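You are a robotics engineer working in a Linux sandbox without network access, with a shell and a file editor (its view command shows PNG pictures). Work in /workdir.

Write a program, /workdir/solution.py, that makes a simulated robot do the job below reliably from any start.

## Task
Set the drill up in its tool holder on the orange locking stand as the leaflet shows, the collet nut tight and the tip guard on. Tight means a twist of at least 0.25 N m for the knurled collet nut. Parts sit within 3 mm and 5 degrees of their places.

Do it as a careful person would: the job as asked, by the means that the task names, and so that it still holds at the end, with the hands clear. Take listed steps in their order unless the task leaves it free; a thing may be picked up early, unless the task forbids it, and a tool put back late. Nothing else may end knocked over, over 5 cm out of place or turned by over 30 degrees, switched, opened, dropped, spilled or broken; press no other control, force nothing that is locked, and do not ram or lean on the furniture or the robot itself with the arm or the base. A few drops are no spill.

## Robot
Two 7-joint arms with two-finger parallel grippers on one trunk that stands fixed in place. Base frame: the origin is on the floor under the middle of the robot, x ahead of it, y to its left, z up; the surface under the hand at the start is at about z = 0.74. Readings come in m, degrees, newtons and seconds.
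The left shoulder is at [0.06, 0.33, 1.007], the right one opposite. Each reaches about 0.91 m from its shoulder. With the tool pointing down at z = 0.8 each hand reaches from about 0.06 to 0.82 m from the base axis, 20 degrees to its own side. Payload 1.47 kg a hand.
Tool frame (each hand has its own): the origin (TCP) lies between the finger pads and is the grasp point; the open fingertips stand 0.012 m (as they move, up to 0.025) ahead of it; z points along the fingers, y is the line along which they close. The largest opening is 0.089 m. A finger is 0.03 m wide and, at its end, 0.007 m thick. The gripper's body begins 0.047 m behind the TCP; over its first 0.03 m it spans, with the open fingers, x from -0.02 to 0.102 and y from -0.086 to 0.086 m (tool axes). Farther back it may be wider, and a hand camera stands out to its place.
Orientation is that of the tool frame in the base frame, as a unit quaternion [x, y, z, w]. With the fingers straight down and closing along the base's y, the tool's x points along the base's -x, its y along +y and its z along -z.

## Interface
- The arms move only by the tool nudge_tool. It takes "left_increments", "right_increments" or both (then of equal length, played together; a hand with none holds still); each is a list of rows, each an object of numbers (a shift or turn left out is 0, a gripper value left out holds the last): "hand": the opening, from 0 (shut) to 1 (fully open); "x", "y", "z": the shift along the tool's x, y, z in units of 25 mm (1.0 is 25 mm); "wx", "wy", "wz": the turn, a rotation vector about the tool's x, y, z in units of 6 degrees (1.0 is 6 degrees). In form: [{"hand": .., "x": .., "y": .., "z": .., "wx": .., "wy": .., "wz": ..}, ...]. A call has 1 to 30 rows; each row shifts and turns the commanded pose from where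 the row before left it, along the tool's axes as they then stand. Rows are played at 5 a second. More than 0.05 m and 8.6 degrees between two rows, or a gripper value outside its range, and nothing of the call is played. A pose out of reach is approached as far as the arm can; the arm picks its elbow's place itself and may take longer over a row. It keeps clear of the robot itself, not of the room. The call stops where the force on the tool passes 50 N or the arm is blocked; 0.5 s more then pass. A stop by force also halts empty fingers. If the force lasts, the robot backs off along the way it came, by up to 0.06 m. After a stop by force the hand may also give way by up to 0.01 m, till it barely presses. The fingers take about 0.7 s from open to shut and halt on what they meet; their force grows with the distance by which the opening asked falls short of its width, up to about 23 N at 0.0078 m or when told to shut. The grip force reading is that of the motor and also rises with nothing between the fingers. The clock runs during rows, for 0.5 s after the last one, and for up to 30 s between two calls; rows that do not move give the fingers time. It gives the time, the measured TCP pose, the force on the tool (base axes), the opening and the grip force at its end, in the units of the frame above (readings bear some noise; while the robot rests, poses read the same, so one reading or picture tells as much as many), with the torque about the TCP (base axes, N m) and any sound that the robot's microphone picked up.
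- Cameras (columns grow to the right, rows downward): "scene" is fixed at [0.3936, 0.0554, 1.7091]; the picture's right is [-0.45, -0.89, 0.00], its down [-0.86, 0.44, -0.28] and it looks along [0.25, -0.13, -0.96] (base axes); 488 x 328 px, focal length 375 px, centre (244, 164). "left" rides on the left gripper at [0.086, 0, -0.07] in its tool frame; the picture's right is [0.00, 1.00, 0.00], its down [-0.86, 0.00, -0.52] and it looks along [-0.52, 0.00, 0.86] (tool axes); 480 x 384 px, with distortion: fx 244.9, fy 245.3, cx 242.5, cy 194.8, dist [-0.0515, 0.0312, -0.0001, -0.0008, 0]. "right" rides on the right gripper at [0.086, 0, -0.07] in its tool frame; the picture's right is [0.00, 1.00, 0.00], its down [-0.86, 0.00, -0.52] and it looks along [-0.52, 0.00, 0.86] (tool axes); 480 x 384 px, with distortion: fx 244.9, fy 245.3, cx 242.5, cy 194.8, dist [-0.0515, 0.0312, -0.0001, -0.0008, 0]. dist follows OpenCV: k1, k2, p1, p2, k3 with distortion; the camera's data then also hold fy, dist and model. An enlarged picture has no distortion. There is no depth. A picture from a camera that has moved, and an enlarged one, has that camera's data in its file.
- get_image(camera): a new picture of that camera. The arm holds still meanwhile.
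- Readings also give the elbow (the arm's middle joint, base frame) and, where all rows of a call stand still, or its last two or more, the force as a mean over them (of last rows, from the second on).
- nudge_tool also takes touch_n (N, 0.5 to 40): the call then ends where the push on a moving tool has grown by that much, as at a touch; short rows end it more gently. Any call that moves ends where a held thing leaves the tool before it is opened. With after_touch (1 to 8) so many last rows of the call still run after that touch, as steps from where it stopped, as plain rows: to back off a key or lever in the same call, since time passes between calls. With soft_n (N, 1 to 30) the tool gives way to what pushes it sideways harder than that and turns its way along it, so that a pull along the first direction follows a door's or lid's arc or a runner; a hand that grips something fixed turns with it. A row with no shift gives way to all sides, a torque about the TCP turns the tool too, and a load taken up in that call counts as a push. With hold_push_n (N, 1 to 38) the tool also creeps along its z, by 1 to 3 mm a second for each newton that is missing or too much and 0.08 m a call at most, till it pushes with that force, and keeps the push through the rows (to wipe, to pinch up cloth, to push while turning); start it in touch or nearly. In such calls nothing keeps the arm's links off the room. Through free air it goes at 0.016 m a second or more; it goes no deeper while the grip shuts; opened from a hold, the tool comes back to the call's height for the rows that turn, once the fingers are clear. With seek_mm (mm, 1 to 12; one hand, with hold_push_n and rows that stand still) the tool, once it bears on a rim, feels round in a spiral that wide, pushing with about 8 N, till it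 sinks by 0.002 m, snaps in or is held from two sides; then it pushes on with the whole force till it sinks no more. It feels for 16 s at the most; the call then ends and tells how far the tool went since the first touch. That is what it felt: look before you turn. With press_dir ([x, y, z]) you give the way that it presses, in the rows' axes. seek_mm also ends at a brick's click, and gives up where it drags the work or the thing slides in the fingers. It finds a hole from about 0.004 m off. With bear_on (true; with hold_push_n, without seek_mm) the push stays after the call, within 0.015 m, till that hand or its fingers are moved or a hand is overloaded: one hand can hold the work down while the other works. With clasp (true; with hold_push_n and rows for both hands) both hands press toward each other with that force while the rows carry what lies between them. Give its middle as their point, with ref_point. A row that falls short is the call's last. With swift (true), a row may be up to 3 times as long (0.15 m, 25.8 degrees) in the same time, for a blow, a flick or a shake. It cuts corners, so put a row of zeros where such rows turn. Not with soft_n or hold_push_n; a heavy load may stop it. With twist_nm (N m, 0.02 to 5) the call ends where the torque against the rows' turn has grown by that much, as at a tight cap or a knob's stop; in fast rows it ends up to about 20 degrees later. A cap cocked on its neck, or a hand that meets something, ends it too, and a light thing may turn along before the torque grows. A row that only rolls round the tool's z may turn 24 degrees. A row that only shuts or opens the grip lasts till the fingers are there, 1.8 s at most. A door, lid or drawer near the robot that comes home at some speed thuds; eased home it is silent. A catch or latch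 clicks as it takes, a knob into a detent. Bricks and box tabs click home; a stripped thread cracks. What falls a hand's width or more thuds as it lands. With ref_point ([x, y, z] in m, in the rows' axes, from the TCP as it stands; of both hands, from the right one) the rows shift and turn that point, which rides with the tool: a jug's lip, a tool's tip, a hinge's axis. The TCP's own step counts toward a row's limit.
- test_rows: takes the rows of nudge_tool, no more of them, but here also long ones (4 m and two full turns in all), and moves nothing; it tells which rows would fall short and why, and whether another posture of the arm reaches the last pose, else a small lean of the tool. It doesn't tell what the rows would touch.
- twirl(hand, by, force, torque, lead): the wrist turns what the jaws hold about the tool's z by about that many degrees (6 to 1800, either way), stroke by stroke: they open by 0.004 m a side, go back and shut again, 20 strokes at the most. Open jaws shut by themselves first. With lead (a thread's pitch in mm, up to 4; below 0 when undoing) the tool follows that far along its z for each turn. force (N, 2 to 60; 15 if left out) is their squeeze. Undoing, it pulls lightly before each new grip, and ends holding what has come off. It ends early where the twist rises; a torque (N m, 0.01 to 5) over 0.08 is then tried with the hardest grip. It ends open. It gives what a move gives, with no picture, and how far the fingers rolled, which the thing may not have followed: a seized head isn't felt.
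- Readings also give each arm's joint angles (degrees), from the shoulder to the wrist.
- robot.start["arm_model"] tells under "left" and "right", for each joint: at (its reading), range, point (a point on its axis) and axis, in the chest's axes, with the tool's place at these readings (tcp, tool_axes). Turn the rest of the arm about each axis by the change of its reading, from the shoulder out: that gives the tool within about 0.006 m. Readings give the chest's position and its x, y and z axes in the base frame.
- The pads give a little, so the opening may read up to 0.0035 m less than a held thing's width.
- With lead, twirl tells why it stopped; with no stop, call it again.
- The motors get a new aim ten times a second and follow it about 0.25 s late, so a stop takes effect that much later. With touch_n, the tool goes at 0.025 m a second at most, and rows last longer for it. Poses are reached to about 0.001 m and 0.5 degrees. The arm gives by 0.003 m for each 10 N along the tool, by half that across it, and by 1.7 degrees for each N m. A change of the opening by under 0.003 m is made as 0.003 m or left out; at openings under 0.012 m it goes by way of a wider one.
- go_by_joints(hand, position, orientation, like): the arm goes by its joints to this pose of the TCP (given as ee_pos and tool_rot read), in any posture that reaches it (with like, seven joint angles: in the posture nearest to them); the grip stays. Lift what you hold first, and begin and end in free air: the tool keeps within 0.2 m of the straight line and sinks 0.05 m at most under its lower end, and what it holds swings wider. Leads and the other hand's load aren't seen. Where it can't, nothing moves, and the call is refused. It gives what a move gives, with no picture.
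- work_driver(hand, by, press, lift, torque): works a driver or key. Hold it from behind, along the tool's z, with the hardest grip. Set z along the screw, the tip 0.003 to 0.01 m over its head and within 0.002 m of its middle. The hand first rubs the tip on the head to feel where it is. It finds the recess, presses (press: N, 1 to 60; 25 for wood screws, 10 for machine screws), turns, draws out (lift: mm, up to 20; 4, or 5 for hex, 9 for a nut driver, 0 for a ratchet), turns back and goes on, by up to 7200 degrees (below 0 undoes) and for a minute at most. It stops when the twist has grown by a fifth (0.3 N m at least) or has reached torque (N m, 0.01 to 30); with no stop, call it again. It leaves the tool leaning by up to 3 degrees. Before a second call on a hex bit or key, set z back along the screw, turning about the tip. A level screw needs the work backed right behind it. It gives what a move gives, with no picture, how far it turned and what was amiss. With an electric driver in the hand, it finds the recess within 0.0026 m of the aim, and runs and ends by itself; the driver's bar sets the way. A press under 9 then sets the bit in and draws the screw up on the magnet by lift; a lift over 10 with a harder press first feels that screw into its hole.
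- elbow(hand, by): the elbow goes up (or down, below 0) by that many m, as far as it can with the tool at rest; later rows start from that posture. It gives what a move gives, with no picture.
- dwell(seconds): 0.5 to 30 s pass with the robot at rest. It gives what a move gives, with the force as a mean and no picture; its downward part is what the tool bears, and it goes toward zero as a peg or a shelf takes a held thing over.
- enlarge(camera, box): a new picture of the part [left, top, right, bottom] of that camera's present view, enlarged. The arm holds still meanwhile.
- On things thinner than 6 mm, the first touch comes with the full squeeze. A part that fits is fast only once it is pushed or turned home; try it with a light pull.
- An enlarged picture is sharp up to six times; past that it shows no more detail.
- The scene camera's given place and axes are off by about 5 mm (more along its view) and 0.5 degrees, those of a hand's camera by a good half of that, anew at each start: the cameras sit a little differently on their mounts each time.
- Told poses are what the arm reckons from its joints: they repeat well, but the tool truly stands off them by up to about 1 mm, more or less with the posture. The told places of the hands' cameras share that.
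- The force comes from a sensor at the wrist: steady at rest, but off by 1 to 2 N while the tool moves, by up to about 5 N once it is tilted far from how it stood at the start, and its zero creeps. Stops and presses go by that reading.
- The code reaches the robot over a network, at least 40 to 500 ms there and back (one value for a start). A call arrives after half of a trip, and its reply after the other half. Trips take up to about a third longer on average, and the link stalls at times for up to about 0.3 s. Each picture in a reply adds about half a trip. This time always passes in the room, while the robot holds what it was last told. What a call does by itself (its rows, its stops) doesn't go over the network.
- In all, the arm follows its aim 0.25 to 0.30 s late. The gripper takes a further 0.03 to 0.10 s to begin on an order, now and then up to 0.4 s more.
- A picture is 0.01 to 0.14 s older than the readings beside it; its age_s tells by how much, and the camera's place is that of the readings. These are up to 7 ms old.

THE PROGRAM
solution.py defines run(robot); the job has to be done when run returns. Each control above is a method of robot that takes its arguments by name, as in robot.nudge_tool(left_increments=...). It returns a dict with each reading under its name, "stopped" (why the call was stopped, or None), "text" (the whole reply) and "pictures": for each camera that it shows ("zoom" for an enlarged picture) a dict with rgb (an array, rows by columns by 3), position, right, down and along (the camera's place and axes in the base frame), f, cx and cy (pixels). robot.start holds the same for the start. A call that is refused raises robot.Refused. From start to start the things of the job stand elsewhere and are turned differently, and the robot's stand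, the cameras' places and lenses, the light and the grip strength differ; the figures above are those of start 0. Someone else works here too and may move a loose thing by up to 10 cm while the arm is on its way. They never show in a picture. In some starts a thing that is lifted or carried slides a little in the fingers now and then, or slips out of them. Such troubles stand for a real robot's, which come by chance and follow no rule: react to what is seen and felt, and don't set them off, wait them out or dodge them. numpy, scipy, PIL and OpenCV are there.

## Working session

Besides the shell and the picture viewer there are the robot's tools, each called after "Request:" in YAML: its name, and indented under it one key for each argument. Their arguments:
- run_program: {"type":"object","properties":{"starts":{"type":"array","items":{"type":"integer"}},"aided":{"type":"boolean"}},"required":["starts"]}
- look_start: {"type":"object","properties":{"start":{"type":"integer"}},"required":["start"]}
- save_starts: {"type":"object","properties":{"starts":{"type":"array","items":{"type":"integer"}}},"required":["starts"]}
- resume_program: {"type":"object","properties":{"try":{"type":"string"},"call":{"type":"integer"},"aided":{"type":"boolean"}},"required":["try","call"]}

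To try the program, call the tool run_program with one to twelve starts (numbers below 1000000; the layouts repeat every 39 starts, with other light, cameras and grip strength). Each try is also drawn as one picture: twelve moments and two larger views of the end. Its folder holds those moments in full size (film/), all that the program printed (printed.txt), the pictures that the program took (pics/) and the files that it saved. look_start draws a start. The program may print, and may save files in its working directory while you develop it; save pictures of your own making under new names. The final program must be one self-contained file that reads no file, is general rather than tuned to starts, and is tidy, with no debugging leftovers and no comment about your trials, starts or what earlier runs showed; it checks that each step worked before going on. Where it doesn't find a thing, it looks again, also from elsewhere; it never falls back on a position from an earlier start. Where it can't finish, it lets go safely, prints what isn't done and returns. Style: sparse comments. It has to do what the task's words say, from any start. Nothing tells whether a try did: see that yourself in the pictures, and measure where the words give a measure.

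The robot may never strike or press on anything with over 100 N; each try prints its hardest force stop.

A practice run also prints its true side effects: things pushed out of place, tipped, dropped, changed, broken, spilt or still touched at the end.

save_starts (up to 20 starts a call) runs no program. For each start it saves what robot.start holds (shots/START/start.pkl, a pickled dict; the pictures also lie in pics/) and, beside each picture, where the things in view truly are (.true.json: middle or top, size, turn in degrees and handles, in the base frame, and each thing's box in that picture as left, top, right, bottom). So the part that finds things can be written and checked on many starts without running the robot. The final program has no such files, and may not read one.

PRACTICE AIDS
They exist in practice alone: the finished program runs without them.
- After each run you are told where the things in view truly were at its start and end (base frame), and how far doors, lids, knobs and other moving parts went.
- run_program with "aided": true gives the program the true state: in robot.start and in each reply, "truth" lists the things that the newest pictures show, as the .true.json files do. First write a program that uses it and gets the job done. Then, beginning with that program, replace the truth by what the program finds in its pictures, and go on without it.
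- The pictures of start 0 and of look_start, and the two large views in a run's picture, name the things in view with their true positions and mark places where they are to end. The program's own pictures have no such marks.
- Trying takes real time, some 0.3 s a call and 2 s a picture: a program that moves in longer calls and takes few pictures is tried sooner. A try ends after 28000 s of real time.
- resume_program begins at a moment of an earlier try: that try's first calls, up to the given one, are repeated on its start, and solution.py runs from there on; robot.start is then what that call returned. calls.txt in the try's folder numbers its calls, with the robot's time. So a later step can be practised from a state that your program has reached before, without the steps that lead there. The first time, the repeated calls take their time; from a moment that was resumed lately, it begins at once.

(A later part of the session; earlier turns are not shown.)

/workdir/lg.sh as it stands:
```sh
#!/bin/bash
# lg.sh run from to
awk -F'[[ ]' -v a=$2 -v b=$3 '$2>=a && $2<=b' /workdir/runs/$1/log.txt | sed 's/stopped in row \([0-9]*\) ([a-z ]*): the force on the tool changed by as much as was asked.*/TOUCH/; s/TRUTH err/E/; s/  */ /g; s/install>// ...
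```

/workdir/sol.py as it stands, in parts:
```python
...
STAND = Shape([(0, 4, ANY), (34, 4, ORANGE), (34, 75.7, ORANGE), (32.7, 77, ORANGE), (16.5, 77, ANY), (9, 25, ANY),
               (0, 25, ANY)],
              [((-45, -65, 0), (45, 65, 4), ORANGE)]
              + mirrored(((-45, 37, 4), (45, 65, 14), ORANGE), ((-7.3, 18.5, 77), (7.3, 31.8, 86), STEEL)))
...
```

Request:
run_program:
  starts: [0,1,2,8,10,13,14,15,16,17,18,19]
  aided: true

```text
start 0: the program ran to its end; ended at 497 s after 288 calls; force stops 0; side effects: chuck collet is still touched; picture: runs/014_start0/film.png
truly, at the start (base frame, m): tool holder middle [0.694, -0.041, 0.762], turned 179.0 degrees; marking ring middle [0.788, 0.125, 0.746], turned -124.0 degrees; collet middle [0.566, -0.145, 0.76], turned 95.0 degrees; drill bit middle [0.74, -0.125, 0.786], turned 180.0 degrees; tip guard middle [0.559, -0.002, 0.764], turned -60.0 degrees; knurled collet nut middle [0.56, -0.081, 0.753], turned -148.0 degrees
truly, at the end (base frame, m): tool holder middle [0.68, 0.05, 0.809], turned 89.0 degrees; marking ring middle [0.68, 0.05, 0.844], turned -149.0 degrees; collet middle [0.68, 0.049, 1.317], turned -53.0 degrees; drill bit middle [0.74, -0.125, 0.786], turned 180.0 degrees; tip guard middle [0.559, -0.002, 0.764], turned -60.0 degrees; knurled collet nut middle [0.56, -0.081, 0.753], turned -148.0 degrees
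practice drop of the tool holder; trying again
the tool holder is not in its place; trying again
practice drop of the marking ring; trying again
practice drop of the collet; trying again
the collet cannot be put down the way it is held; trying again
the collet cannot be put down the way it is held; trying again
the collet cannot be put down the way it is held; trying again
the collet cannot be put down the way it is held; trying again
the collet cannot be put down the way it is held; trying again
the collet cannot be put down the way it is held; trying again
the collet cannot be put down the way it is held
Not done: fit the collet, fit the drill, fit the collet nut, tighten the nut, fit the tip guard real 1223 s

start 1: the program ran to its end; ended at 816 s after 445 calls; force stops 0; side effects: none; picture: runs/014_start1/film.png
truly, at the start (base frame, m): tool holder middle [0.63, 0.193, 0.762], turned -175.0 degrees; marking ring middle [0.641, 0.365, 0.746], turned -32.0 degrees; collet middle [0.694, 0.171, 0.76], turned 124.0 degrees; drill bit middle [0.69, -0.075, 0.786], turned -180.0 degrees; tip guard middle [0.528, 0.119, 0.764], turned -86.0 degrees; knurled collet nut middle [0.446, 0.122, 0.753], turned -29.0 degrees
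truly, at the end (base frame, m): tool holder middle [0.63, 0.1, 0.809], turned -90.0 degrees; marking ring middle [0.63, 0.1, 0.844], turned -85.0 degrees; collet middle [0.63, 0.1, 0.864], turned -131.0 degrees; drill bit middle [0.63, 0.1, 0.886], turned -138.0 degrees; tip guard middle [0.63, 0.101, 0.912], turned 2.0 degrees; knurled collet nut middle [0.63, 0.1, 0.875], turned -33.0 degrees
practice drop of the tool holder; trying again
the tool holder left the fingers; trying again
practice drop of the marking ring; trying again
practice drop of the collet; trying again
practice drop of the drill; trying again
practice drop of the collet nut; trying again
practice drop of the tip guard; trying again
The drill is set up. real 1495 s

start 2: the program ran to its end; ended at 1433 s after 981 calls; force stops 0; side effects: chuck nut is still touched; picture: runs/014_start2/film.png
truly, at the start (base frame, m): tool holder middle [0.653, 0.005, 0.762], turned -60.0 degrees; marking ring middle [0.361, 0.174, 0.746], turned -27.0 degrees; collet middle [0.666, 0.179, 0.76], turned -37.0 degrees; drill bit middle [0.64, -0.225, 0.786], turned 180.0 degrees; tip guard middle [0.549, -0.19, 0.764], turned 27.0 degrees; knurled collet nut middle [0.417, -0.157, 0.753], turned -16.0 degrees
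truly, at the end (base frame, m): tool holder middle [0.58, -0.05, 0.809], turned 90.0 degrees; marking ring middle [0.58, -0.05, 0.844], turned -55.0 degrees; collet middle [0.58, -0.05, 0.864], turned 13.0 degrees; drill bit middle [0.581, -0.05, 0.886], turned -160.0 degrees; tip guard middle [0.549, -0.19, 0.764], turned 27.0 degrees; knurled collet nut middle [0.177, 0.101, 0.753], turned 165.0 degrees
practice drop of the tool holder; trying again
the tool holder left the fingers; trying again
the fingers shut to 0 mm on the marking ring; trying again
practice drop of the marking ring; trying again
practice drop of the collet; trying again
practice drop of the drill; trying again
the drill left the fingers; trying again
practice drop of the collet nut; trying again
the collet nut is not to be seen; trying again
the collet nut is not to be seen; trying again
the collet nut is not to be seen; trying again
the collet nut is not to be seen; trying again
the collet nut cannot be grasped where it is; trying again
the collet nut cannot be grasped where it is; trying again
Not done: fit the collet nut, tighten the nut, fit the tip guard real 2669 s

start 8: the program ran to its end; ended at 665 s after 477 calls; force stops 0; side effects: none; picture: runs/014_start8/film.png
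truly, at the start (base frame, m): tool holder middle [0.459, -0.121, 0.762], turned 89.0 degrees; marking ring middle [0.371, -0.07, 0.746], turned -68.0 degrees; collet middle [0.447, 0.166, 0.76], turned -62.0 degrees; drill bit middle [0.69, -0.275, 0.786], turned 180.0 degrees; tip guard middle [0.518, -0.134, 0.764], turned 162.0 degrees; knurled collet nut middle [0.753, -0.086, 0.753], turned 94.0 degrees
truly, at the end (base frame, m): tool holder middle [0.63, -0.1, 0.809], turned -90.0 degrees; marking ring middle [0.63, -0.1, 0.844], turned -85.0 degrees; collet middle [0.63, -0.1, 0.864], turned 136.0 degrees; drill bit middle [0.681, -0.039, 0.746], turned 1.0 degrees; tip guard middle [0.552, -0.149, 0.764], turned 140.0 degrees; knurled collet nut middle [0.753, -0.087, 0.753], turned 94.0 degrees
practice drop of the tool holder; trying again
practice drop of the marking ring; trying again
practice drop of the collet; trying again
the drill left the fingers; trying again
the drill is not in its place; trying again
the stand is not seen from nearby; trying again
the drill cannot be put down the way it is held; trying again
the drill cannot be put down the way it is held; trying again
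the stand is not seen from nearby; trying again
the stand is not seen from nearby; trying again
Not done: fit the drill, fit the collet nut, tighten the nut, fit the tip guard real 1366 s

start 10: the program ran to its end; ended at 869 s after 489 calls; force stops 0; side effects: none; picture: runs/014_start10/film.png
truly, at the start (base frame, m): tool holder middle [0.456, -0.113, 0.762], turned 119.0 degrees; marking ring middle [0.567, 0.173, 0.746], turned 47.0 degrees; collet middle [0.598, 0.294, 0.76], turned -139.0 degrees; drill bit middle [0.69, -0.275, 0.786], turned 180.0 degrees; tip guard middle [0.717, -0.194, 0.764], turned 156.0 degrees; knurled collet nut middle [0.546, 0.091, 0.753], turned -7.0 degrees
truly, at the end (base frame, m): tool holder middle [0.63, -0.1, 0.809], turned 91.0 degrees; marking ring middle [0.63, -0.1, 0.844], turned 28.0 degrees; collet middle [0.63, -0.101, 0.864], turned 92.0 degrees; drill bit middle [0.63, -0.101, 0.886], turned -68.0 degrees; tip guard middle [0.63, -0.101, 0.912], turned 19.0 degrees; knurled collet nut middle [0.63, -0.1, 0.875], turned -34.0 degrees
practice drop of the tool holder; trying again
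practice drop of the marking ring; trying again
practice drop of the collet; trying again
practice drop of the drill; trying again
the drill is not in its place; trying again
practice drop of the collet nut; trying again
practice drop of the tip guard; trying again
The drill is set up. real 1613 s

start 13: the program ran to its end; ended at 193 s after 82 calls; force stops 0; side effects: none; picture: runs/014_start13/film.png
truly, at the start (base frame, m): tool holder middle [0.583, 0.208, 0.762], turned 145.0 degrees; marking ring middle [0.707, 0.044, 0.746], turned -29.0 degrees; collet middle [0.522, 0.254, 0.76], turned 13.0 degrees; drill bit middle [0.64, -0.225, 0.786], turned 180.0 degrees; tip guard middle [0.669, -0.04, 0.764], turned 151.0 degrees; knurled collet nut middle [0.727, -0.162, 0.753], turned 151.0 degrees
truly, at the end (base frame, m): tool holder middle [0.563, 0.039, 0.76], turned 83.0 degrees; marking ring middle [0.707, 0.044, 0.746], turned -29.0 degrees; collet middle [0.522, 0.255, 0.76], turned 13.0 degrees; drill bit middle [0.64, -0.225, 0.786], turned 180.0 degrees; tip guard middle [0.669, -0.04, 0.764], turned 151.0 degrees; knurled collet nut middle [0.727, -0.162, 0.753], turned 151.0 degrees
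practice drop of the tool holder; trying again
the tool holder cannot be grasped where it is; trying again
the tool holder cannot be grasped where it is; trying again
the tool holder cannot be grasped where it is; trying again
the tool holder cannot be grasped where it is; trying again
the tool holder cannot be grasped where it is; trying again
the tool holder cannot be grasped where it is; trying again
Not done: fit the tool holder, fit the marking ring, fit the collet, fit the drill, fit the collet nut, tighten the nut, fit the tip guard real 890 s

start 14: the program ran to its end; ended at 1452 s after 860 calls; force stops 0; side effects: chuck nut was dropped, not set down; chuck holder was dropped, not set down; picture: runs/014_start14/film.png
truly, at the start (base frame, m): tool holder middle [0.59, -0.071, 0.762], turned -155.0 degrees; marking ring middle [0.685, 0.169, 0.746], turned 83.0 degrees; collet middle [0.652, 0.072, 0.76], turned -2.0 degrees; drill bit middle [0.64, -0.125, 0.786], turned 180.0 degrees; tip guard middle [0.44, -0.014, 0.764], turned -51.0 degrees; knurled collet nut middle [0.495, 0.139, 0.753], turned 69.0 degrees
truly, at the end (base frame, m): tool holder middle [0.58, 0.05, 0.809], turned -89.0 degrees; marking ring middle [0.581, 0.05, 0.844], turned 57.0 degrees; collet middle [0.58, 0.05, 0.864], turned 164.0 degrees; drill bit middle [0.58, 0.05, 0.886], turned -144.0 degrees; tip guard middle [0.44, -0.014, 0.764], turned -51.0 degrees; knurled collet nut middle [0.251, 0.258, 0.753], turned 68.0 degrees
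practice drop of the tool holder; trying again
the tool holder does not go in; trying again
the tool holder is not in its place; trying again
practice drop of the marking ring; trying again
the fingers shut to 0 mm on the marking ring; trying again
practice drop of the collet; trying again
practice drop of the drill; trying again
practice drop of the collet nut; trying again
the collet nut could not be made out; trying again
the collet nut cannot be grasped where it is; trying again
the collet nut cannot be grasped where it is; trying again
the collet nut cannot be grasped where it is; trying again
the collet nut cannot be grasped where it is; trying again
the collet nut cannot be grasped where it is; trying again
Not done: fit the collet nut, tighten the nut, fit the tip guard real 2669 s

start 15: the program ran to its end; ended at 836 s after 448 calls; force stops 0; side effects: none; picture: runs/014_start15/film.png
truly, at the start (base frame, m): tool holder middle [0.651, -0.031, 0.762], turned -82.0 degrees; marking ring middle [0.471, 0.199, 0.746], turned -157.0 degrees; collet middle [0.384, 0.133, 0.76], turned -10.0 degrees; drill bit middle [0.64, -0.225, 0.786], turned 180.0 degrees; tip guard middle [0.549, -0.227, 0.764], turned 155.0 degrees; knurled collet nut middle [0.405, 0.001, 0.753], turned 114.0 degrees
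truly, at the end (base frame, m): tool holder middle [0.722, 0.123, 0.76], turned -94.0 degrees; marking ring middle [0.471, 0.199, 0.746], turned -157.0 degrees; collet middle [0.384, 0.133, 0.76], turned -10.0 degrees; drill bit middle [0.64, -0.225, 0.786], turned 180.0 degrees; tip guard middle [0.549, -0.227, 0.764], turned 155.0 degrees; knurled collet nut middle [0.405, 0.001, 0.753], turned 114.0 degrees
practice drop of the tool holder; trying again
the tool holder is not to be seen; trying again
the tool holder is not to be seen; trying again
the tool holder is not to be seen; trying again
the tool holder is not to be seen; trying again
the tool holder is not to be seen; trying again
the tool holder is not to be seen; trying again
Not done: fit the tool holder, fit the marking ring, fit the collet, fit the drill, fit the collet nut, tighten the nut, fit the tip guard real 2071 s

start 16: the program ran to its end; ended at 662 s after 361 calls; force stops 0; side effects: none; picture: runs/014_start16/film.png
truly, at the start (base frame, m): tool holder middle [0.538, 0.01, 0.762], turned 66.0 degrees; marking ring middle [0.71, 0.125, 0.746], turned 117.0 degrees; collet middle [0.479, 0.229, 0.76], turned -176.0 degrees; drill bit middle [0.69, -0.175, 0.786], turned 180.0 degrees; tip guard middle [0.522, -0.107, 0.764], turned 137.0 degrees; knurled collet nut middle [0.517, 0.125, 0.753], turned -87.0 degrees
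truly, at the end (base frame, m): tool holder middle [0.628, -0.001, 0.82], turned 61.0 degrees; marking ring middle [0.401, -0.26, 0.746], turned 75.0 degrees; collet middle [0.479, 0.229, 0.76], turned -176.0 degrees; drill bit middle [0.69, -0.175, 0.786], turned 180.0 degrees; tip guard middle [0.522, -0.107, 0.764], turned 137.0 degrees; knurled collet nut middle [0.517, 0.125, 0.753], turned -87.0 degrees
practice drop of the tool holder; trying again
the tool holder left the fingers; trying again
the tool holder is not in its place; trying again
practice drop of the marking ring; trying again
the marking ring left the fingers; trying again
the left hand was stopped: stopped in row 4 (left hand): the force on the tool changed by as much as was asked; the commanded pose now lies on the row's line, as far along as the tool got; trying again
the left hand was stopped: stopped in row 5 (left hand): the force on the tool changed by as much as was asked; the commanded pose now lies on the row's line, as far along as the tool got; trying again
the left hand was stopped: stopped in row 4 (left hand): the force on the tool changed by as much as was asked; the commanded pose now lies on the row's line, as far along as the tool got; trying again
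the left hand was stopped: stopped in row 4 (left hand): the force on the tool changed by as much as was asked; the commanded pose now lies on the row's line, as far along as the tool got; trying again
the left hand was stopped: stopped in row 4 (left hand): the force on the tool changed by as much as was asked; the commanded pose now lies on the row's line, as far along as the tool got; trying again
the left hand was stopped: stopped in row 5 (left hand): the force on the tool changed by as much as was asked; the commanded pose now lies on the row's line, as far along as the tool got; trying again
Not done: fit the marking ring, fit the collet, fit the drill, fit the collet nut, tighten the nut, fit the tip guard real 1367 s

start 17: the program ran to its end; ended at 574 s after 363 calls; force stops 0; side effects: none; picture: runs/014_start17/film.png
truly, at the start (base frame, m): tool holder middle [0.434, 0.326, 0.762], turned 16.0 degrees; marking ring middle [0.714, 0.312, 0.746], turned -121.0 degrees; collet middle [0.486, -0.013, 0.76], turned 131.0 degrees; drill bit middle [0.64, -0.025, 0.786], turned 180.0 degrees; tip guard middle [0.68, 0.105, 0.764], turned 122.0 degrees; knurled collet nut middle [0.717, 0.018, 0.753], turned -11.0 degrees
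truly, at the end (base frame, m): tool holder middle [0.58, 0.15, 0.809], turned 89.0 degrees; marking ring middle [0.58, 0.15, 0.844], turned -152.0 degrees; collet middle [0.581, 0.15, 0.864], turned 157.0 degrees; drill bit middle [0.401, -0.064, 0.746], turned 30.0 degrees; tip guard middle [0.68, 0.105, 0.764], turned 122.0 degrees; knurled collet nut middle [0.717, 0.018, 0.753], turned -11.0 degrees
practice drop of the tool holder; trying again
practice drop of the marking ring; trying again
practice drop of the collet; trying again
practice drop of the drill; trying again
the drill cannot be put down the way it is held; trying again
the stand is not seen from nearby; trying again
the stand is not seen from nearby; trying again
the stand is not seen from nearby; trying again
the stand is not seen from nearby; trying again
the stand is not seen from nearby; trying again
Not done: fit the drill, fit the collet nut, tighten the nut, fit the tip guard real 1219 s

start 18: the program ran to its end; ended at 917 s after 590 calls; force stops 0; side effects: none; picture: runs/014_start18/film.png
truly, at the start (base frame, m): tool holder middle [0.593, 0.406, 0.762], turned 17.0 degrees; marking ring middle [0.433, 0.284, 0.746], turned -94.0 degrees; collet middle [0.487, 0.146, 0.76], turned 3.0 degrees; drill bit middle [0.64, -0.075, 0.786], turned -180.0 degrees; tip guard middle [0.499, 0.035, 0.764], turned 105.0 degrees; knurled collet nut middle [0.468, -0.049, 0.753], turned -85.0 degrees
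truly, at the end (base frame, m): tool holder middle [0.58, 0.1, 0.809], turned -90.0 degrees; marking ring middle [0.58, 0.1, 0.844], turned -110.0 degrees; collet middle [0.58, 0.1, 0.864], turned 137.0 degrees; drill bit middle [0.551, 0.006, 0.754], turned -21.0 degrees; tip guard middle [0.499, 0.035, 0.764], turned 105.0 degrees; knurled collet nut middle [0.468, -0.049, 0.753], turned -85.0 degrees
practice drop of the tool holder; trying again
practice drop of the marking ring; trying again
practice drop of the collet; trying again
practice drop of the drill; trying again
the drill is not in its place; trying again
the drill left the fingers; trying again
the drill left the fingers; trying again
the stand is not seen from nearby; trying again
the stand is not seen from nearby; trying again
the stand is not seen from nearby; trying again
the stand is not seen from nearby; trying again
Not done: fit the drill, fit the collet nut, tighten the nut, fit the tip guard real 1662 s

start 19: the program ran to its end; ended at 702 s after 388 calls; force stops 0; side effects: none; picture: runs/014_start19/film.png
truly, at the start (base frame, m): tool holder middle [0.668, -0.049, 0.762], turned -116.0 degrees; marking ring middle [0.393, 0.058, 0.746], turned -66.0 degrees; collet middle [0.654, 0.126, 0.76], turned 157.0 degrees; drill bit middle [0.64, -0.225, 0.786], turned 180.0 degrees; tip guard middle [0.566, -0.249, 0.764], turned -148.0 degrees; knurled collet nut middle [0.661, 0.06, 0.753], turned -172.0 degrees
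truly, at the end (base frame, m): tool holder middle [0.58, -0.05, 0.809], turned 90.0 degrees; marking ring middle [0.58, -0.049, 0.844], turned -90.0 degrees; collet middle [0.58, -0.05, 0.864], turned -24.0 degrees; drill bit middle [0.58, -0.05, 0.886], turned -159.0 degrees; tip guard middle [0.58, -0.05, 0.912], turned -144.0 degrees; knurled collet nut middle [0.58, -0.05, 0.875], turned 143.0 degrees
practice drop of the tool holder; trying again
practice drop of the marking ring; trying again
practice drop of the collet; trying again
practice drop of the drill; trying again
practice drop of the collet nut; trying again
the tip guard is not seen in the fingers; trying again
The drill is set up. real 1347 s
```

```bash
cd /workdir && for s in 0 1 2 8 10 13 14 15 16 17 18 19; do echo "$s: $(grep -E '\] DROP' runs/014_start$s/log.txt | sed 's/.*DROP //; s/from \[.* \([0-9]*\)\.[0-9 ]*\]/\1/' | tr '\n' ';')"; done; cat > lq.sh <<'E'
#!/bin/bash
# lq.sh run from to : log without plain moves
/workdir/lg.sh $1 $2 $3 ${4:-150} | grep -vE "^\[[0-9]+ t[0-9]+\] (go_by|nudge)[^T]*$|VIEW.*survey|TEXT|STAND " | sed 's/ lens.*//'
E
chmod +x lq.sh; ./lq.sh 014_start14 20 210
```

```text
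0: tool holder 804;marking ring 816;collet 898;
1: tool holder 938;marking ring 788;collet 828;drill 849;collet nut 785;tip guard 827;
2: tool holder 821;marking ring 771;collet 829;drill 843;collet nut 938;
8: tool holder 821;marking ring 809;collet 875;drill 811;
10: tool holder 832;marking ring 776;collet 802;drill 819;collet nut 782;tip guard 1009;
13: tool holder 932;
14: tool holder 910;marking ring 821;collet 796;drill 818;collet nut 899;
15: tool holder 904;
16: tool holder 822;marking ring 777;
17: tool holder 881;marking ring 882;collet 797;drill 824;
18: tool holder 822;marking ring 796;collet 801;drill 821;
19: tool holder 830;marking ring 813;collet 905;drill 838;collet nut 805;tip guard 795;
[23 t54] VIEW 5 take>look_closely left
[23 t54] EXAMINE 5 HOLDER [589.4 -71.1 762.2] ax [-91 -42 0] E [-0.6 -0.1 0.2] tilt 90 est 90.0 d [-1.3 0.2 0. ] 0deg q0.53 4s
[23 t54] PLAN tool holder left cost 9.2/3.6/1.4 lean 70 tip [ 7.5 -0. 17.3] tilt 22 open 58 0.2s
[28 t65] STATION cost 4.4 [575.8 61.6 843.4] fall 0.0 [ 12. 58. -14. 93. -82. -76. 33.]
[29 t68] DROP tool holder from [713.2 -51.1 910.6]
[31 t72] TROUBLE insert>approach>travel practice drop of the tool holder
[35 t77] VIEW 6 recover>check>height_of>look_at_stand left
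[35 t77] HEIGHT_OF None
[52 t88] FIND tool holder HOLDER [745.5 -60.6 759.6] ax [ 11 -97 22] E [0.5 0.4 0.6] tilt 77 est 77.0 65.4s
[52 t88] PLAN tool holder right cost 9.5/3.6/2.8 lean 45 tip [ 9.9 -0. 13.1] tilt 33 open 58 32.1s
[58 t121] VIEW 9 take>look_closely right
[58 t121] EXAMINE 9 HOLDER [745.2 -62. 759.6] ax [ 11 -97 22] E [ 0.2 -1. 0.6] tilt 77 est 77.0 d [-0.3 -1.4 0. ] 0deg q0.51 3s
[58 t121] PLAN tool holder right cost 8.5/3.6/1.7 lean 45 tip [ 9.9 -0. 13.1] tilt 33 open 58 0.1s
[64 t133] STATION cost 3.2 [580.7 42.7 847.5] fall 0.0 [ 9. 37. 19. 96. 47. 47. -110.]
[69 t140] VIEW 10 insert>line_up>aim right
[69 t140] LOAD HOLDER [579.6 49.3 901.3] ax [ 0 2 100] E [ 0.6 -3.7 -0.7] tilt 4 est 1.4 d [-2.6 -0. 2.3] 67.0deg
[69 t140] STATION cost 5.1 [573.3 45.4 850.8] fall 0.0 [ 36. 29. 6. 124. 23. -21. -18.]
[75 t152] VIEW 11 insert>line_up>aim right
[75 t152] LOAD HOLDER [579.3 48.9 903.3] ax [ 1 0 100] E [-4.7 -2.1 -0.7] tilt 5 est 0.5 d [-0.4 0. -0.2] 4.0deg
[81 t160] VIEW 12 insert>line_up>aim right
[81 t160] LOAD HOLDER [579. 48.8 886.4] ax [ 2 2 100] E [-5. -3.2 0.4] tilt 5 est 1.8 d [ 1. -0. -2.1] 4.3deg
[81 t160] STATION cost 2.9 [574. 44.6 848.5] fall 0.0 [ 25. 30. 10. 126. -6. -23. -3.]
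[84 t166] VIEW 13 insert>line_up>aim right
[84 t166] LOAD HOLDER [578.8 48.8 905.7] ax [ 1 1 100] E [-5.2 -4.2 1.7] tilt 7 est 0.6 d [-0.1 -0. -0.6] 2.1deg
[87 t171] VIEW 14 insert>line_up>aim right
[87 t171] LOAD HOLDER [579.8 49.7 884. ] ax [ 0 1 100] E [-6.2 -4.3 1. ] tilt 8 est 0.5 d [-0.2 -0. -0.1] 1.1deg
[87 t171] STATION cost 3.0 [574.3 45.3 848.1] fall 0.0 [ 24. 31. 13. 126. 1. -25. -9.]
[88 t176] nudge r [574.7 45.4 919.4] F [-0.4, -0.9, -2.9] w45.6 {'touch_n': 8} TOUCH
[88 t176] LOWER False
[89 t177] STATION cost 3.1 [574.1 44.8 848.1] fall 0.0 [ 24. 31. 13. 126. 1. -25. -9.]
[92 t180] VIEW 15 insert>line_up>aim right
[92 t180] LOAD HOLDER [579.1 49.7 904.8] ax [ 0 0 100] E [-5.9 -4.3 1.8] tilt 8 est 0.3 d [ 0. 0. -0.2] 2.0deg
[95 t186] VIEW 16 insert>line_up>aim right
[95 t186] LOAD HOLDER [580.4 49.3 885.1] ax [ 0 1 100] E [-5.6 -3.7 1.1] tilt 8 est 0.5 d [-0.1 0. 0.1] 3.0deg
[100 t192] VIEW 17 insert>line_up>aim right
[100 t192] LOAD HOLDER [579.8 49.2 884.4] ax [ 0 0 100] E [-6.2 -4.8 1.4] tilt 8 est 0.0 d [ 0. 0. -0.] 0.1deg
[100 t192] STATION cost 2.9 [574.3 44.7 848.1] fall 0.0 [ 21. 31. 15. 126. 0. -25. -10.]
[102 t198] nudge r [574.1 44.6 919.1] F [0.1, 0.0, -2.5] w45.6 {'touch_n': 8} TOUCH
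[102 t198] LOWER False
[103 t200] STATION cost 3.0 [574.2 44.8 848.1] fall 0.0 [ 22. 31. 14. 126. -1. -25. -9.]
[106 t202] VIEW 18 insert>line_up>aim right
[106 t202] LOAD HOLDER [579.5 49.2 904.9] ax [ 0 0 100] E [-5.5 -3.8 0.9] tilt 8 est 0.2 d [0.2 0. 0.1] 40.0deg
[106 t202] STATION cost 3.2 [578.4 42.1 848. ] fall 0.0 [ 2. 33. 30. 109. 66. 27. -114.]
[111 t210] VIEW 19 insert>line_up>aim right
[111 t210] LOAD HOLDER [579.6 49.6 905.1] ax [ 0 0 100] E [-1.4 -6.4 1.1] tilt 8 est 0.2 d [ 0.1 0. -0. ] 16.0deg
[111 t210] TROUBLE insert the tool holder does not go in
[112 t216] STATION cost 12.3 [ 403.9 -186.4 840.8] fall 0.0 [ -17. 14. 17. 131. 40. 71. -146.]
[114 t223] nudge r [ 403.7 -186.2 848.6] F [1.2, 1.7, -3.8] w45.2 {'touch_n': 3.5} TOUCH
[116 t227] PLAN tool holder right cost 8.7/3.6/2.0 lean 45 tip [ 9.9 -0. 13.1] tilt 45 open 58 194.8s
[119 t259] VIEW 20 take>look_closely right
[119 t259] EXAMINE 20 HOLDER [ 375.5 -229.4 762.6] ax [-18 -98 -3] E [ 5.5 15.6 3.6] tilt 77 est 91.6 d [-24.5 -49.4 -39.9] 138deg q0.06 10s
[137 t278] FIND tool holder HOLDER [ 371.8 -244.4 759.6] ax [ 0 -97 22] E [1.8 0.6 0.6] tilt 77 est 77.0 33.8s
[137 t278] PLAN tool holder right cost 8.4/3.6/1.5 lean 45 tip [ 9.9 -0. 13.1] tilt 33 open 58 0.1s
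[142 t299] VIEW 23 take>look_closely right
[142 t299] EXAMINE 23 HOLDER [ 369.4 -248.2 759.3] ax [ 0 -97 23] E [-0.6 -3.2 0.3] tilt 77 est 76.5 d [-2.3 -3.8 -0.3] 1deg q0.41 6s
[142 t299] PLAN tool holder right cost 7.9/3.6/1.0 lean 45 tip [ 9.9 -0. 13.1] tilt 32 open 58 0.0s
[147 t313] STATION cost 3.6 [579.3 44.9 847.3] fall 0.0 [ 15. 31. 17. 108. 65. 29. -108.]
[152 t320] VIEW 24 insert>line_up>aim right
[152 t320] LOAD HOLDER [579.6 48.3 903.2] ax [ 1 7 100] E [-0.4 -1.7 2.2] tilt 0 est 3.8 d [-2.4 0. -0.6] 38.2deg
[152 t320] STATION cost 3.3 [575.8 46.9 848.2] fall 0.0 [ 19. 31. 18. 126. -0. -24. -12.]
[157 t329] VIEW 25 insert>line_up>aim right
[157 t329] LOAD HOLDER [580.1 50.8 905. ] ax [ 1 0 100] E [-1.9 -1.2 2. ] tilt 3 est 0.4 d [-0.2 0. -0.2] 2.0deg
[160 t336] VIEW 26 insert>line_up>aim right
[160 t336] LOAD HOLDER [581.1 51.9 884.9] ax [ 0 0 100] E [-1.9 -1.1 1.9] tilt 3 est 0.3 d [-0.1 -0. -0.1] 0.1deg
[160 t336] STATION cost 3.1 [576.5 47.3 848.2] fall 0.0 [ 21. 31. 16. 126. 5. -26. -14.]
[165 t348] nudge r [575.5 46.2 860.1] F [-1.6, -1.2, -4.7] w45.2 {'touch_n': 8} TOUCH
[167 t351] nudge r [576.5 46.4 860.3] F [-4.0, -3.6, -3.0] w45.2 {'touch_n': 8} TOUCH
[169 t353] nudge r [575.4 47.7 860.7] F [-3.5, -2.7, -3.7] w45.2 {'touch_n': 8} TOUCH
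[171 t356] nudge r [577.2 47.1 861.2] F [-3.0, -1.8, -4.1] w45.2 {'touch_n': 8} TOUCH
[171 t356] LOWER True
[177 t366] VIEW 27 check>height_of>look_at_stand right
[177 t366] HEIGHT_OF 86.75603007790514
[177 t366] TROUBLE install the tool holder is not in its place
[177 t366] PLAN tool holder right cost 8.3/5.0/1.6 lean 35 tip [10.3 -0. 11.5] tilt 35 open 58 53.9s
[181 t401] VIEW 28 take>look_closely right
[181 t401] EXAMINE 28 HOLDER [578.2 50.4 818.3] ax [ 0 0 100] E [ 0.2 0.4 -0.7] tilt 0 est 0.0 d [-2.2 0.5 0. ] 39deg q0.45 11s
[181 t401] PLAN tool holder right cost 8.6/5.0/1.0 lean 35 tip [10.3 -0. 11.5] tilt 35 open 58 1.0s
[186 t416] STATION cost 2.3 [580.3 46.8 848.9] fall 0.0 [ 6. 35. 27. 102. 30. 34. -87.]
[189 t419] VIEW 29 insert>line_up>aim right
[189 t419] LOAD HOLDER [580.7 51.1 904.7] ax [ 0 0 100] E [-0.3 1.1 -0.3] tilt 0 est 0.2 d [ 0.5 0. -0.2] 0.3deg
[195 t428] VIEW 30 insert>line_up>aim right
[195 t428] LOAD HOLDER [580.8 50. 884.7] ax [ 0 0 100] E [-0.2 1. -0.3] tilt 0 est 0.1 d [-0.2 -0. -0.2] 1.0deg
[195 t428] STATION cost 2.2 [580.7 46.8 848.4] fall 0.0 [ 6. 35. 27. 101. 29. 35. -87.]
[200 t441] LOWER True
[205 t448] VIEW 31 check>height_of>look_at_stand right
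[205 t448] HEIGHT_OF 77.34680625811889
[205 t448] PLAN marking ring left cost 4.7/0.7/2.0 lean 0 tip [ 0. -0. 3.] tilt 0 open 57.5 0.9s
```

```bash
cd /workdir && ./lq.sh 014_start0 195 290 170 | tail -32; echo; ./lq.sh 014_start17 200 300 170 | tail -42
```

```text
[238 t414] STATION cost 3.7 [680.3 48.7 901.1] fall 8.0 [22. 49. 4. 56. -3. 75. -4.]
[239 t416] DROP collet from [609.7 -27.2 898.9]
[241 t420] TROUBLE insert>approach>travel practice drop of the collet
[244 t422] VIEW 34 recover>check>height_of>look_at_stand left
[244 t422] HEIGHT_OF 94.61541580193634
[262 t433] FIND collet COLLET [604.5 -33.8 753. ] ax [-37 -93 0] E [ 0.5 2.2 -0. ] tilt 90 est 90.0 22.5s
[262 t433] PLAN collet right cost 18.1/8.9/2.3 lean -80 tip [-7.9 -0. 36.6] tilt 10 open 38 5.9s
[267 t455] VIEW 37 take>look_closely right
[267 t455] EXAMINE 37 COLLET [604.3 -35.8 753. ] ax [-37 -93 0] E [ 0.3 0.2 -0. ] tilt 90 est 90.0 d [-0.2 -2. 0. ] 0deg q0.44 3s
[267 t455] PLAN collet right cost 19.0/9.6/2.8 lean -90 tip [-8. -0. 38.] tilt 10 open 38 7.8s
[270 t464] VIEW 38 take>look_closely right
[270 t464] EXAMINE 38 COLLET [604.3 -35.8 753. ] ax [-37 -93 0] E [ 0.3 0.2 -0. ] tilt 90 est 90.0 d [-0. 0. 0.] 0deg q0.49 4s
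[270 t464] PLAN collet right cost 18.9/9.6/2.6 lean -90 tip [-8. -0. 38.] tilt 10 open 38 0.1s
[275 t476] STATION cost 6.3 [680.1 32.4 890.2] fall 8.0 [-6. 61. 28. 76. 79. 67. 46.]
[280 t482] VIEW 39 insert>line_up>aim right
[280 t482] LOAD COLLET [679.8 50.3 916.6] ax [ 0 -1 100] E [-0.2 0.3 -0.4] tilt 0 est 0.9 d [0.5 0. 0.8] 0.8deg
[283 t485] VIEW 40 insert>line_up>aim right
[283 t485] LOAD COLLET [679.7 42.9 900.4] ax [ 0 65 76] E [-0.3 -7.1 3.4] tilt 1 est 40.6 d [ -7.7 0. -20.1] 40.7deg
[283 t485] STATION none
[283 t485] TROUBLE insert>approach the collet cannot be put down the way it is held
[284 t489] STATION none
[284 t489] TROUBLE recover>set_down>approach the collet cannot be put down the way it is held
[285 t491] STATION none
[285 t491] TROUBLE recover>set_down>approach the collet cannot be put down the way it is held
[286 t494] STATION none
[286 t494] TROUBLE recover>set_down>approach the collet cannot be put down the way it is held
[287 t496] STATION none
[287 t496] TROUBLE recover>set_down>approach the collet cannot be put down the way it is held
[288 t497] STATION none
[288 t497] TROUBLE recover>set_down>approach the collet cannot be put down the way it is held
[288 t497] STATION none
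[288 t497] TROUBLE finish>recover>set_down>approach the collet cannot be put down the way it is held

[202 t312] EXAMINE 29 DRILL [637.2 -23.5 786.5] ax [ 0 0 100] E [-2.8 1.5 0.5] tilt 0 est 0.0 d [-0.8 3. 0. ] 0deg q0.46 9s
[202 t312] PLAN drill left cost 3.9/1.6/1.2 lean 0 tip [ 0. -0. 50.] tilt 0 open 24 0.4s
[207 t321] DROP drill from [637.1 -22.5 824.3]
[209 t323] TROUBLE take practice drop of the drill
[213 t328] VIEW 30 recover>check>height_of>look_at_stand left
[213 t328] HEIGHT_OF None
[230 t338] PLAN drill left cost 4.6/1.6/1.8 lean 0 tip [ 0. -0. 50.] tilt 0 open 24 15.3s
[236 t352] VIEW 33 take>look_closely left
[236 t352] EXAMINE 33 DRILL [637.3 -24. 786.5] ax [ 0 0 100] E [-2.7 2. 0.5] tilt 0 est 0.0 d [-0.2 0.2 0. ] 0deg q0.44 4s
[236 t352] PLAN drill left cost 3.9/1.6/1.1 lean 0 tip [ 0. -0. 50.] tilt 0 open 24 0.2s
[241 t361] STATION cost 1.2 [577.5 151.5 918.9] fall 0.0 [ 20. 17. -1. 103. 0. 60. -2.]
[244 t364] VIEW 34 insert>line_up>aim left
[244 t364] LOAD DRILL [577.5 151.2 951.2] ax [ 0 0 100] E [-2.5 1.2 -0.8] tilt 0 est 0.2 d [ 0.2 -0. 0.3] 0.2deg
[249 t369] VIEW 35 insert>line_up>aim left
[249 t369] LOAD DRILL [559.9 157.1 944.4] ax [ 73 -27 62] E [-20.1 8.1 12.4] tilt 0 est 51.4 d [-51.7 0. -28.2] 51.4deg
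[249 t369] STATION cost 4.3 [573.5 153. 913.3] fall 0.0 [ 15. 8. 3. 148. -4. -27. 2.]
[253 t374] VIEW 36 insert>line_up>aim left
[253 t374] LOAD DRILL [583.6 149.7 952.7] ax [-25 9 96] E [-15.4 6.7 -8.3] tilt 51 est 15.3 d [12.8 0. 11.5] 15.3deg
[253 t374] STATION cost 4.9 [574.7 152.5 913.8] fall 0.0 [ 20. 4. 0. 139. 7. 1. -8.]
[256 t377] VIEW 37 insert>line_up>aim left
[256 t377] LOAD DRILL [572.8 152.9 954.3] ax [24 -9 97] E [-22.2 7.9 -0.7] tilt 36 est 14.8 d [-10.6 -0. -13.1] 15.0deg
[256 t377] STATION none
[256 t377] TROUBLE insert>approach the drill cannot be put down the way it is held
[257 t380] STATION cost 11.9 [400.8 -61.6 806.8] fall 0.0 [ 24. 20. 18. 144. -18. -18. -2.]
[261 t391] PLAN drill left cost 4.5/1.6/2.0 lean 0 tip [ 0. -0. 50.] tilt 15 open 24 25.4s
[268 t407] VIEW 38 take>look_closely left
[268 t407] EXAMINE 38 DRILL [403.4 -83.7 745.9] ax [-57 82 0] E [-1.6 2.3 -0.1] tilt 90 est 90.0 d [ 3.4 -23.7 -36.4] 141deg q0.40 1s
[268 t407] PLAN drill left cost 11.8/8.1/1.3 lean -90 tip [-4. -0. 66.] tilt 0 open 24 1.6s
[271 t411] VIEW 39 take>look_closely left
[271 t411] EXAMINE 39 DRILL [404.5 -81.7 747. ] ax [-58 82 3] E [-0.5 4.3 1. ] tilt 90 est 88.3 d [1.1 2. 1.1] 2deg q0.30 1s
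[271 t411] PLAN drill left cost 11.4/8.1/0.9 lean -90 tip [-4. -0. 66.] tilt 2 open 24 0.0s
[277 t421] STATION cost 2.4 [565.3 133.8 910.1] fall 0.0 [ 50. 37. -1. 108. -82. 95. -34.]
[282 t426] VIEW 40 insert>line_up>aim left
[282 t426] LOAD DRILL [577.3 148.2 949.9] ax [ 6 8 100] E [-1.7 -1.8 3.9] tilt 2 est 5.6 d [ 1.2 0. -5.8] 5.5deg
[282 t426] TROUBLE insert>line_up>aim>measure_stand the stand is not seen from nearby
[283 t430] STATION cost 2.1 [388.5 -40. 770.6] fall 3.0 [ 36. 26. 13. 117. -10. 43. -4.]
[286 t438] nudge l [388.2 -39.7 770.3] F [0.1, 0.0, -0.4] w12.2 {'touch_n': 3.5} TOUCH
[288 t441] PLAN drill left cost 11.5/8.1/1.0 lean -90 tip [-4. -0. 66.] tilt 0 open 24 2.5s
[291 t444] VIEW 41 take>look_closely left
[291 t444] EXAMINE 41 DRILL [402.7 -56.4 745.9] ax [-66 75 0] E [ 2.7 6.6 -0.1] tilt 90 est 90.0 d [2.7 3.6 0. ] 11deg q0.31 1s
[291 t444] PLAN drill left cost 11.4/8.1/0.9 lean -90 tip [-4. -0. 66.] tilt 0 open 24 0.1s
[296 t454] STATION cost 2.4 [565.6 134.3 909.4] fall 0.0 [ 52. 37. -4. 108. -81. 93. -34.]
```

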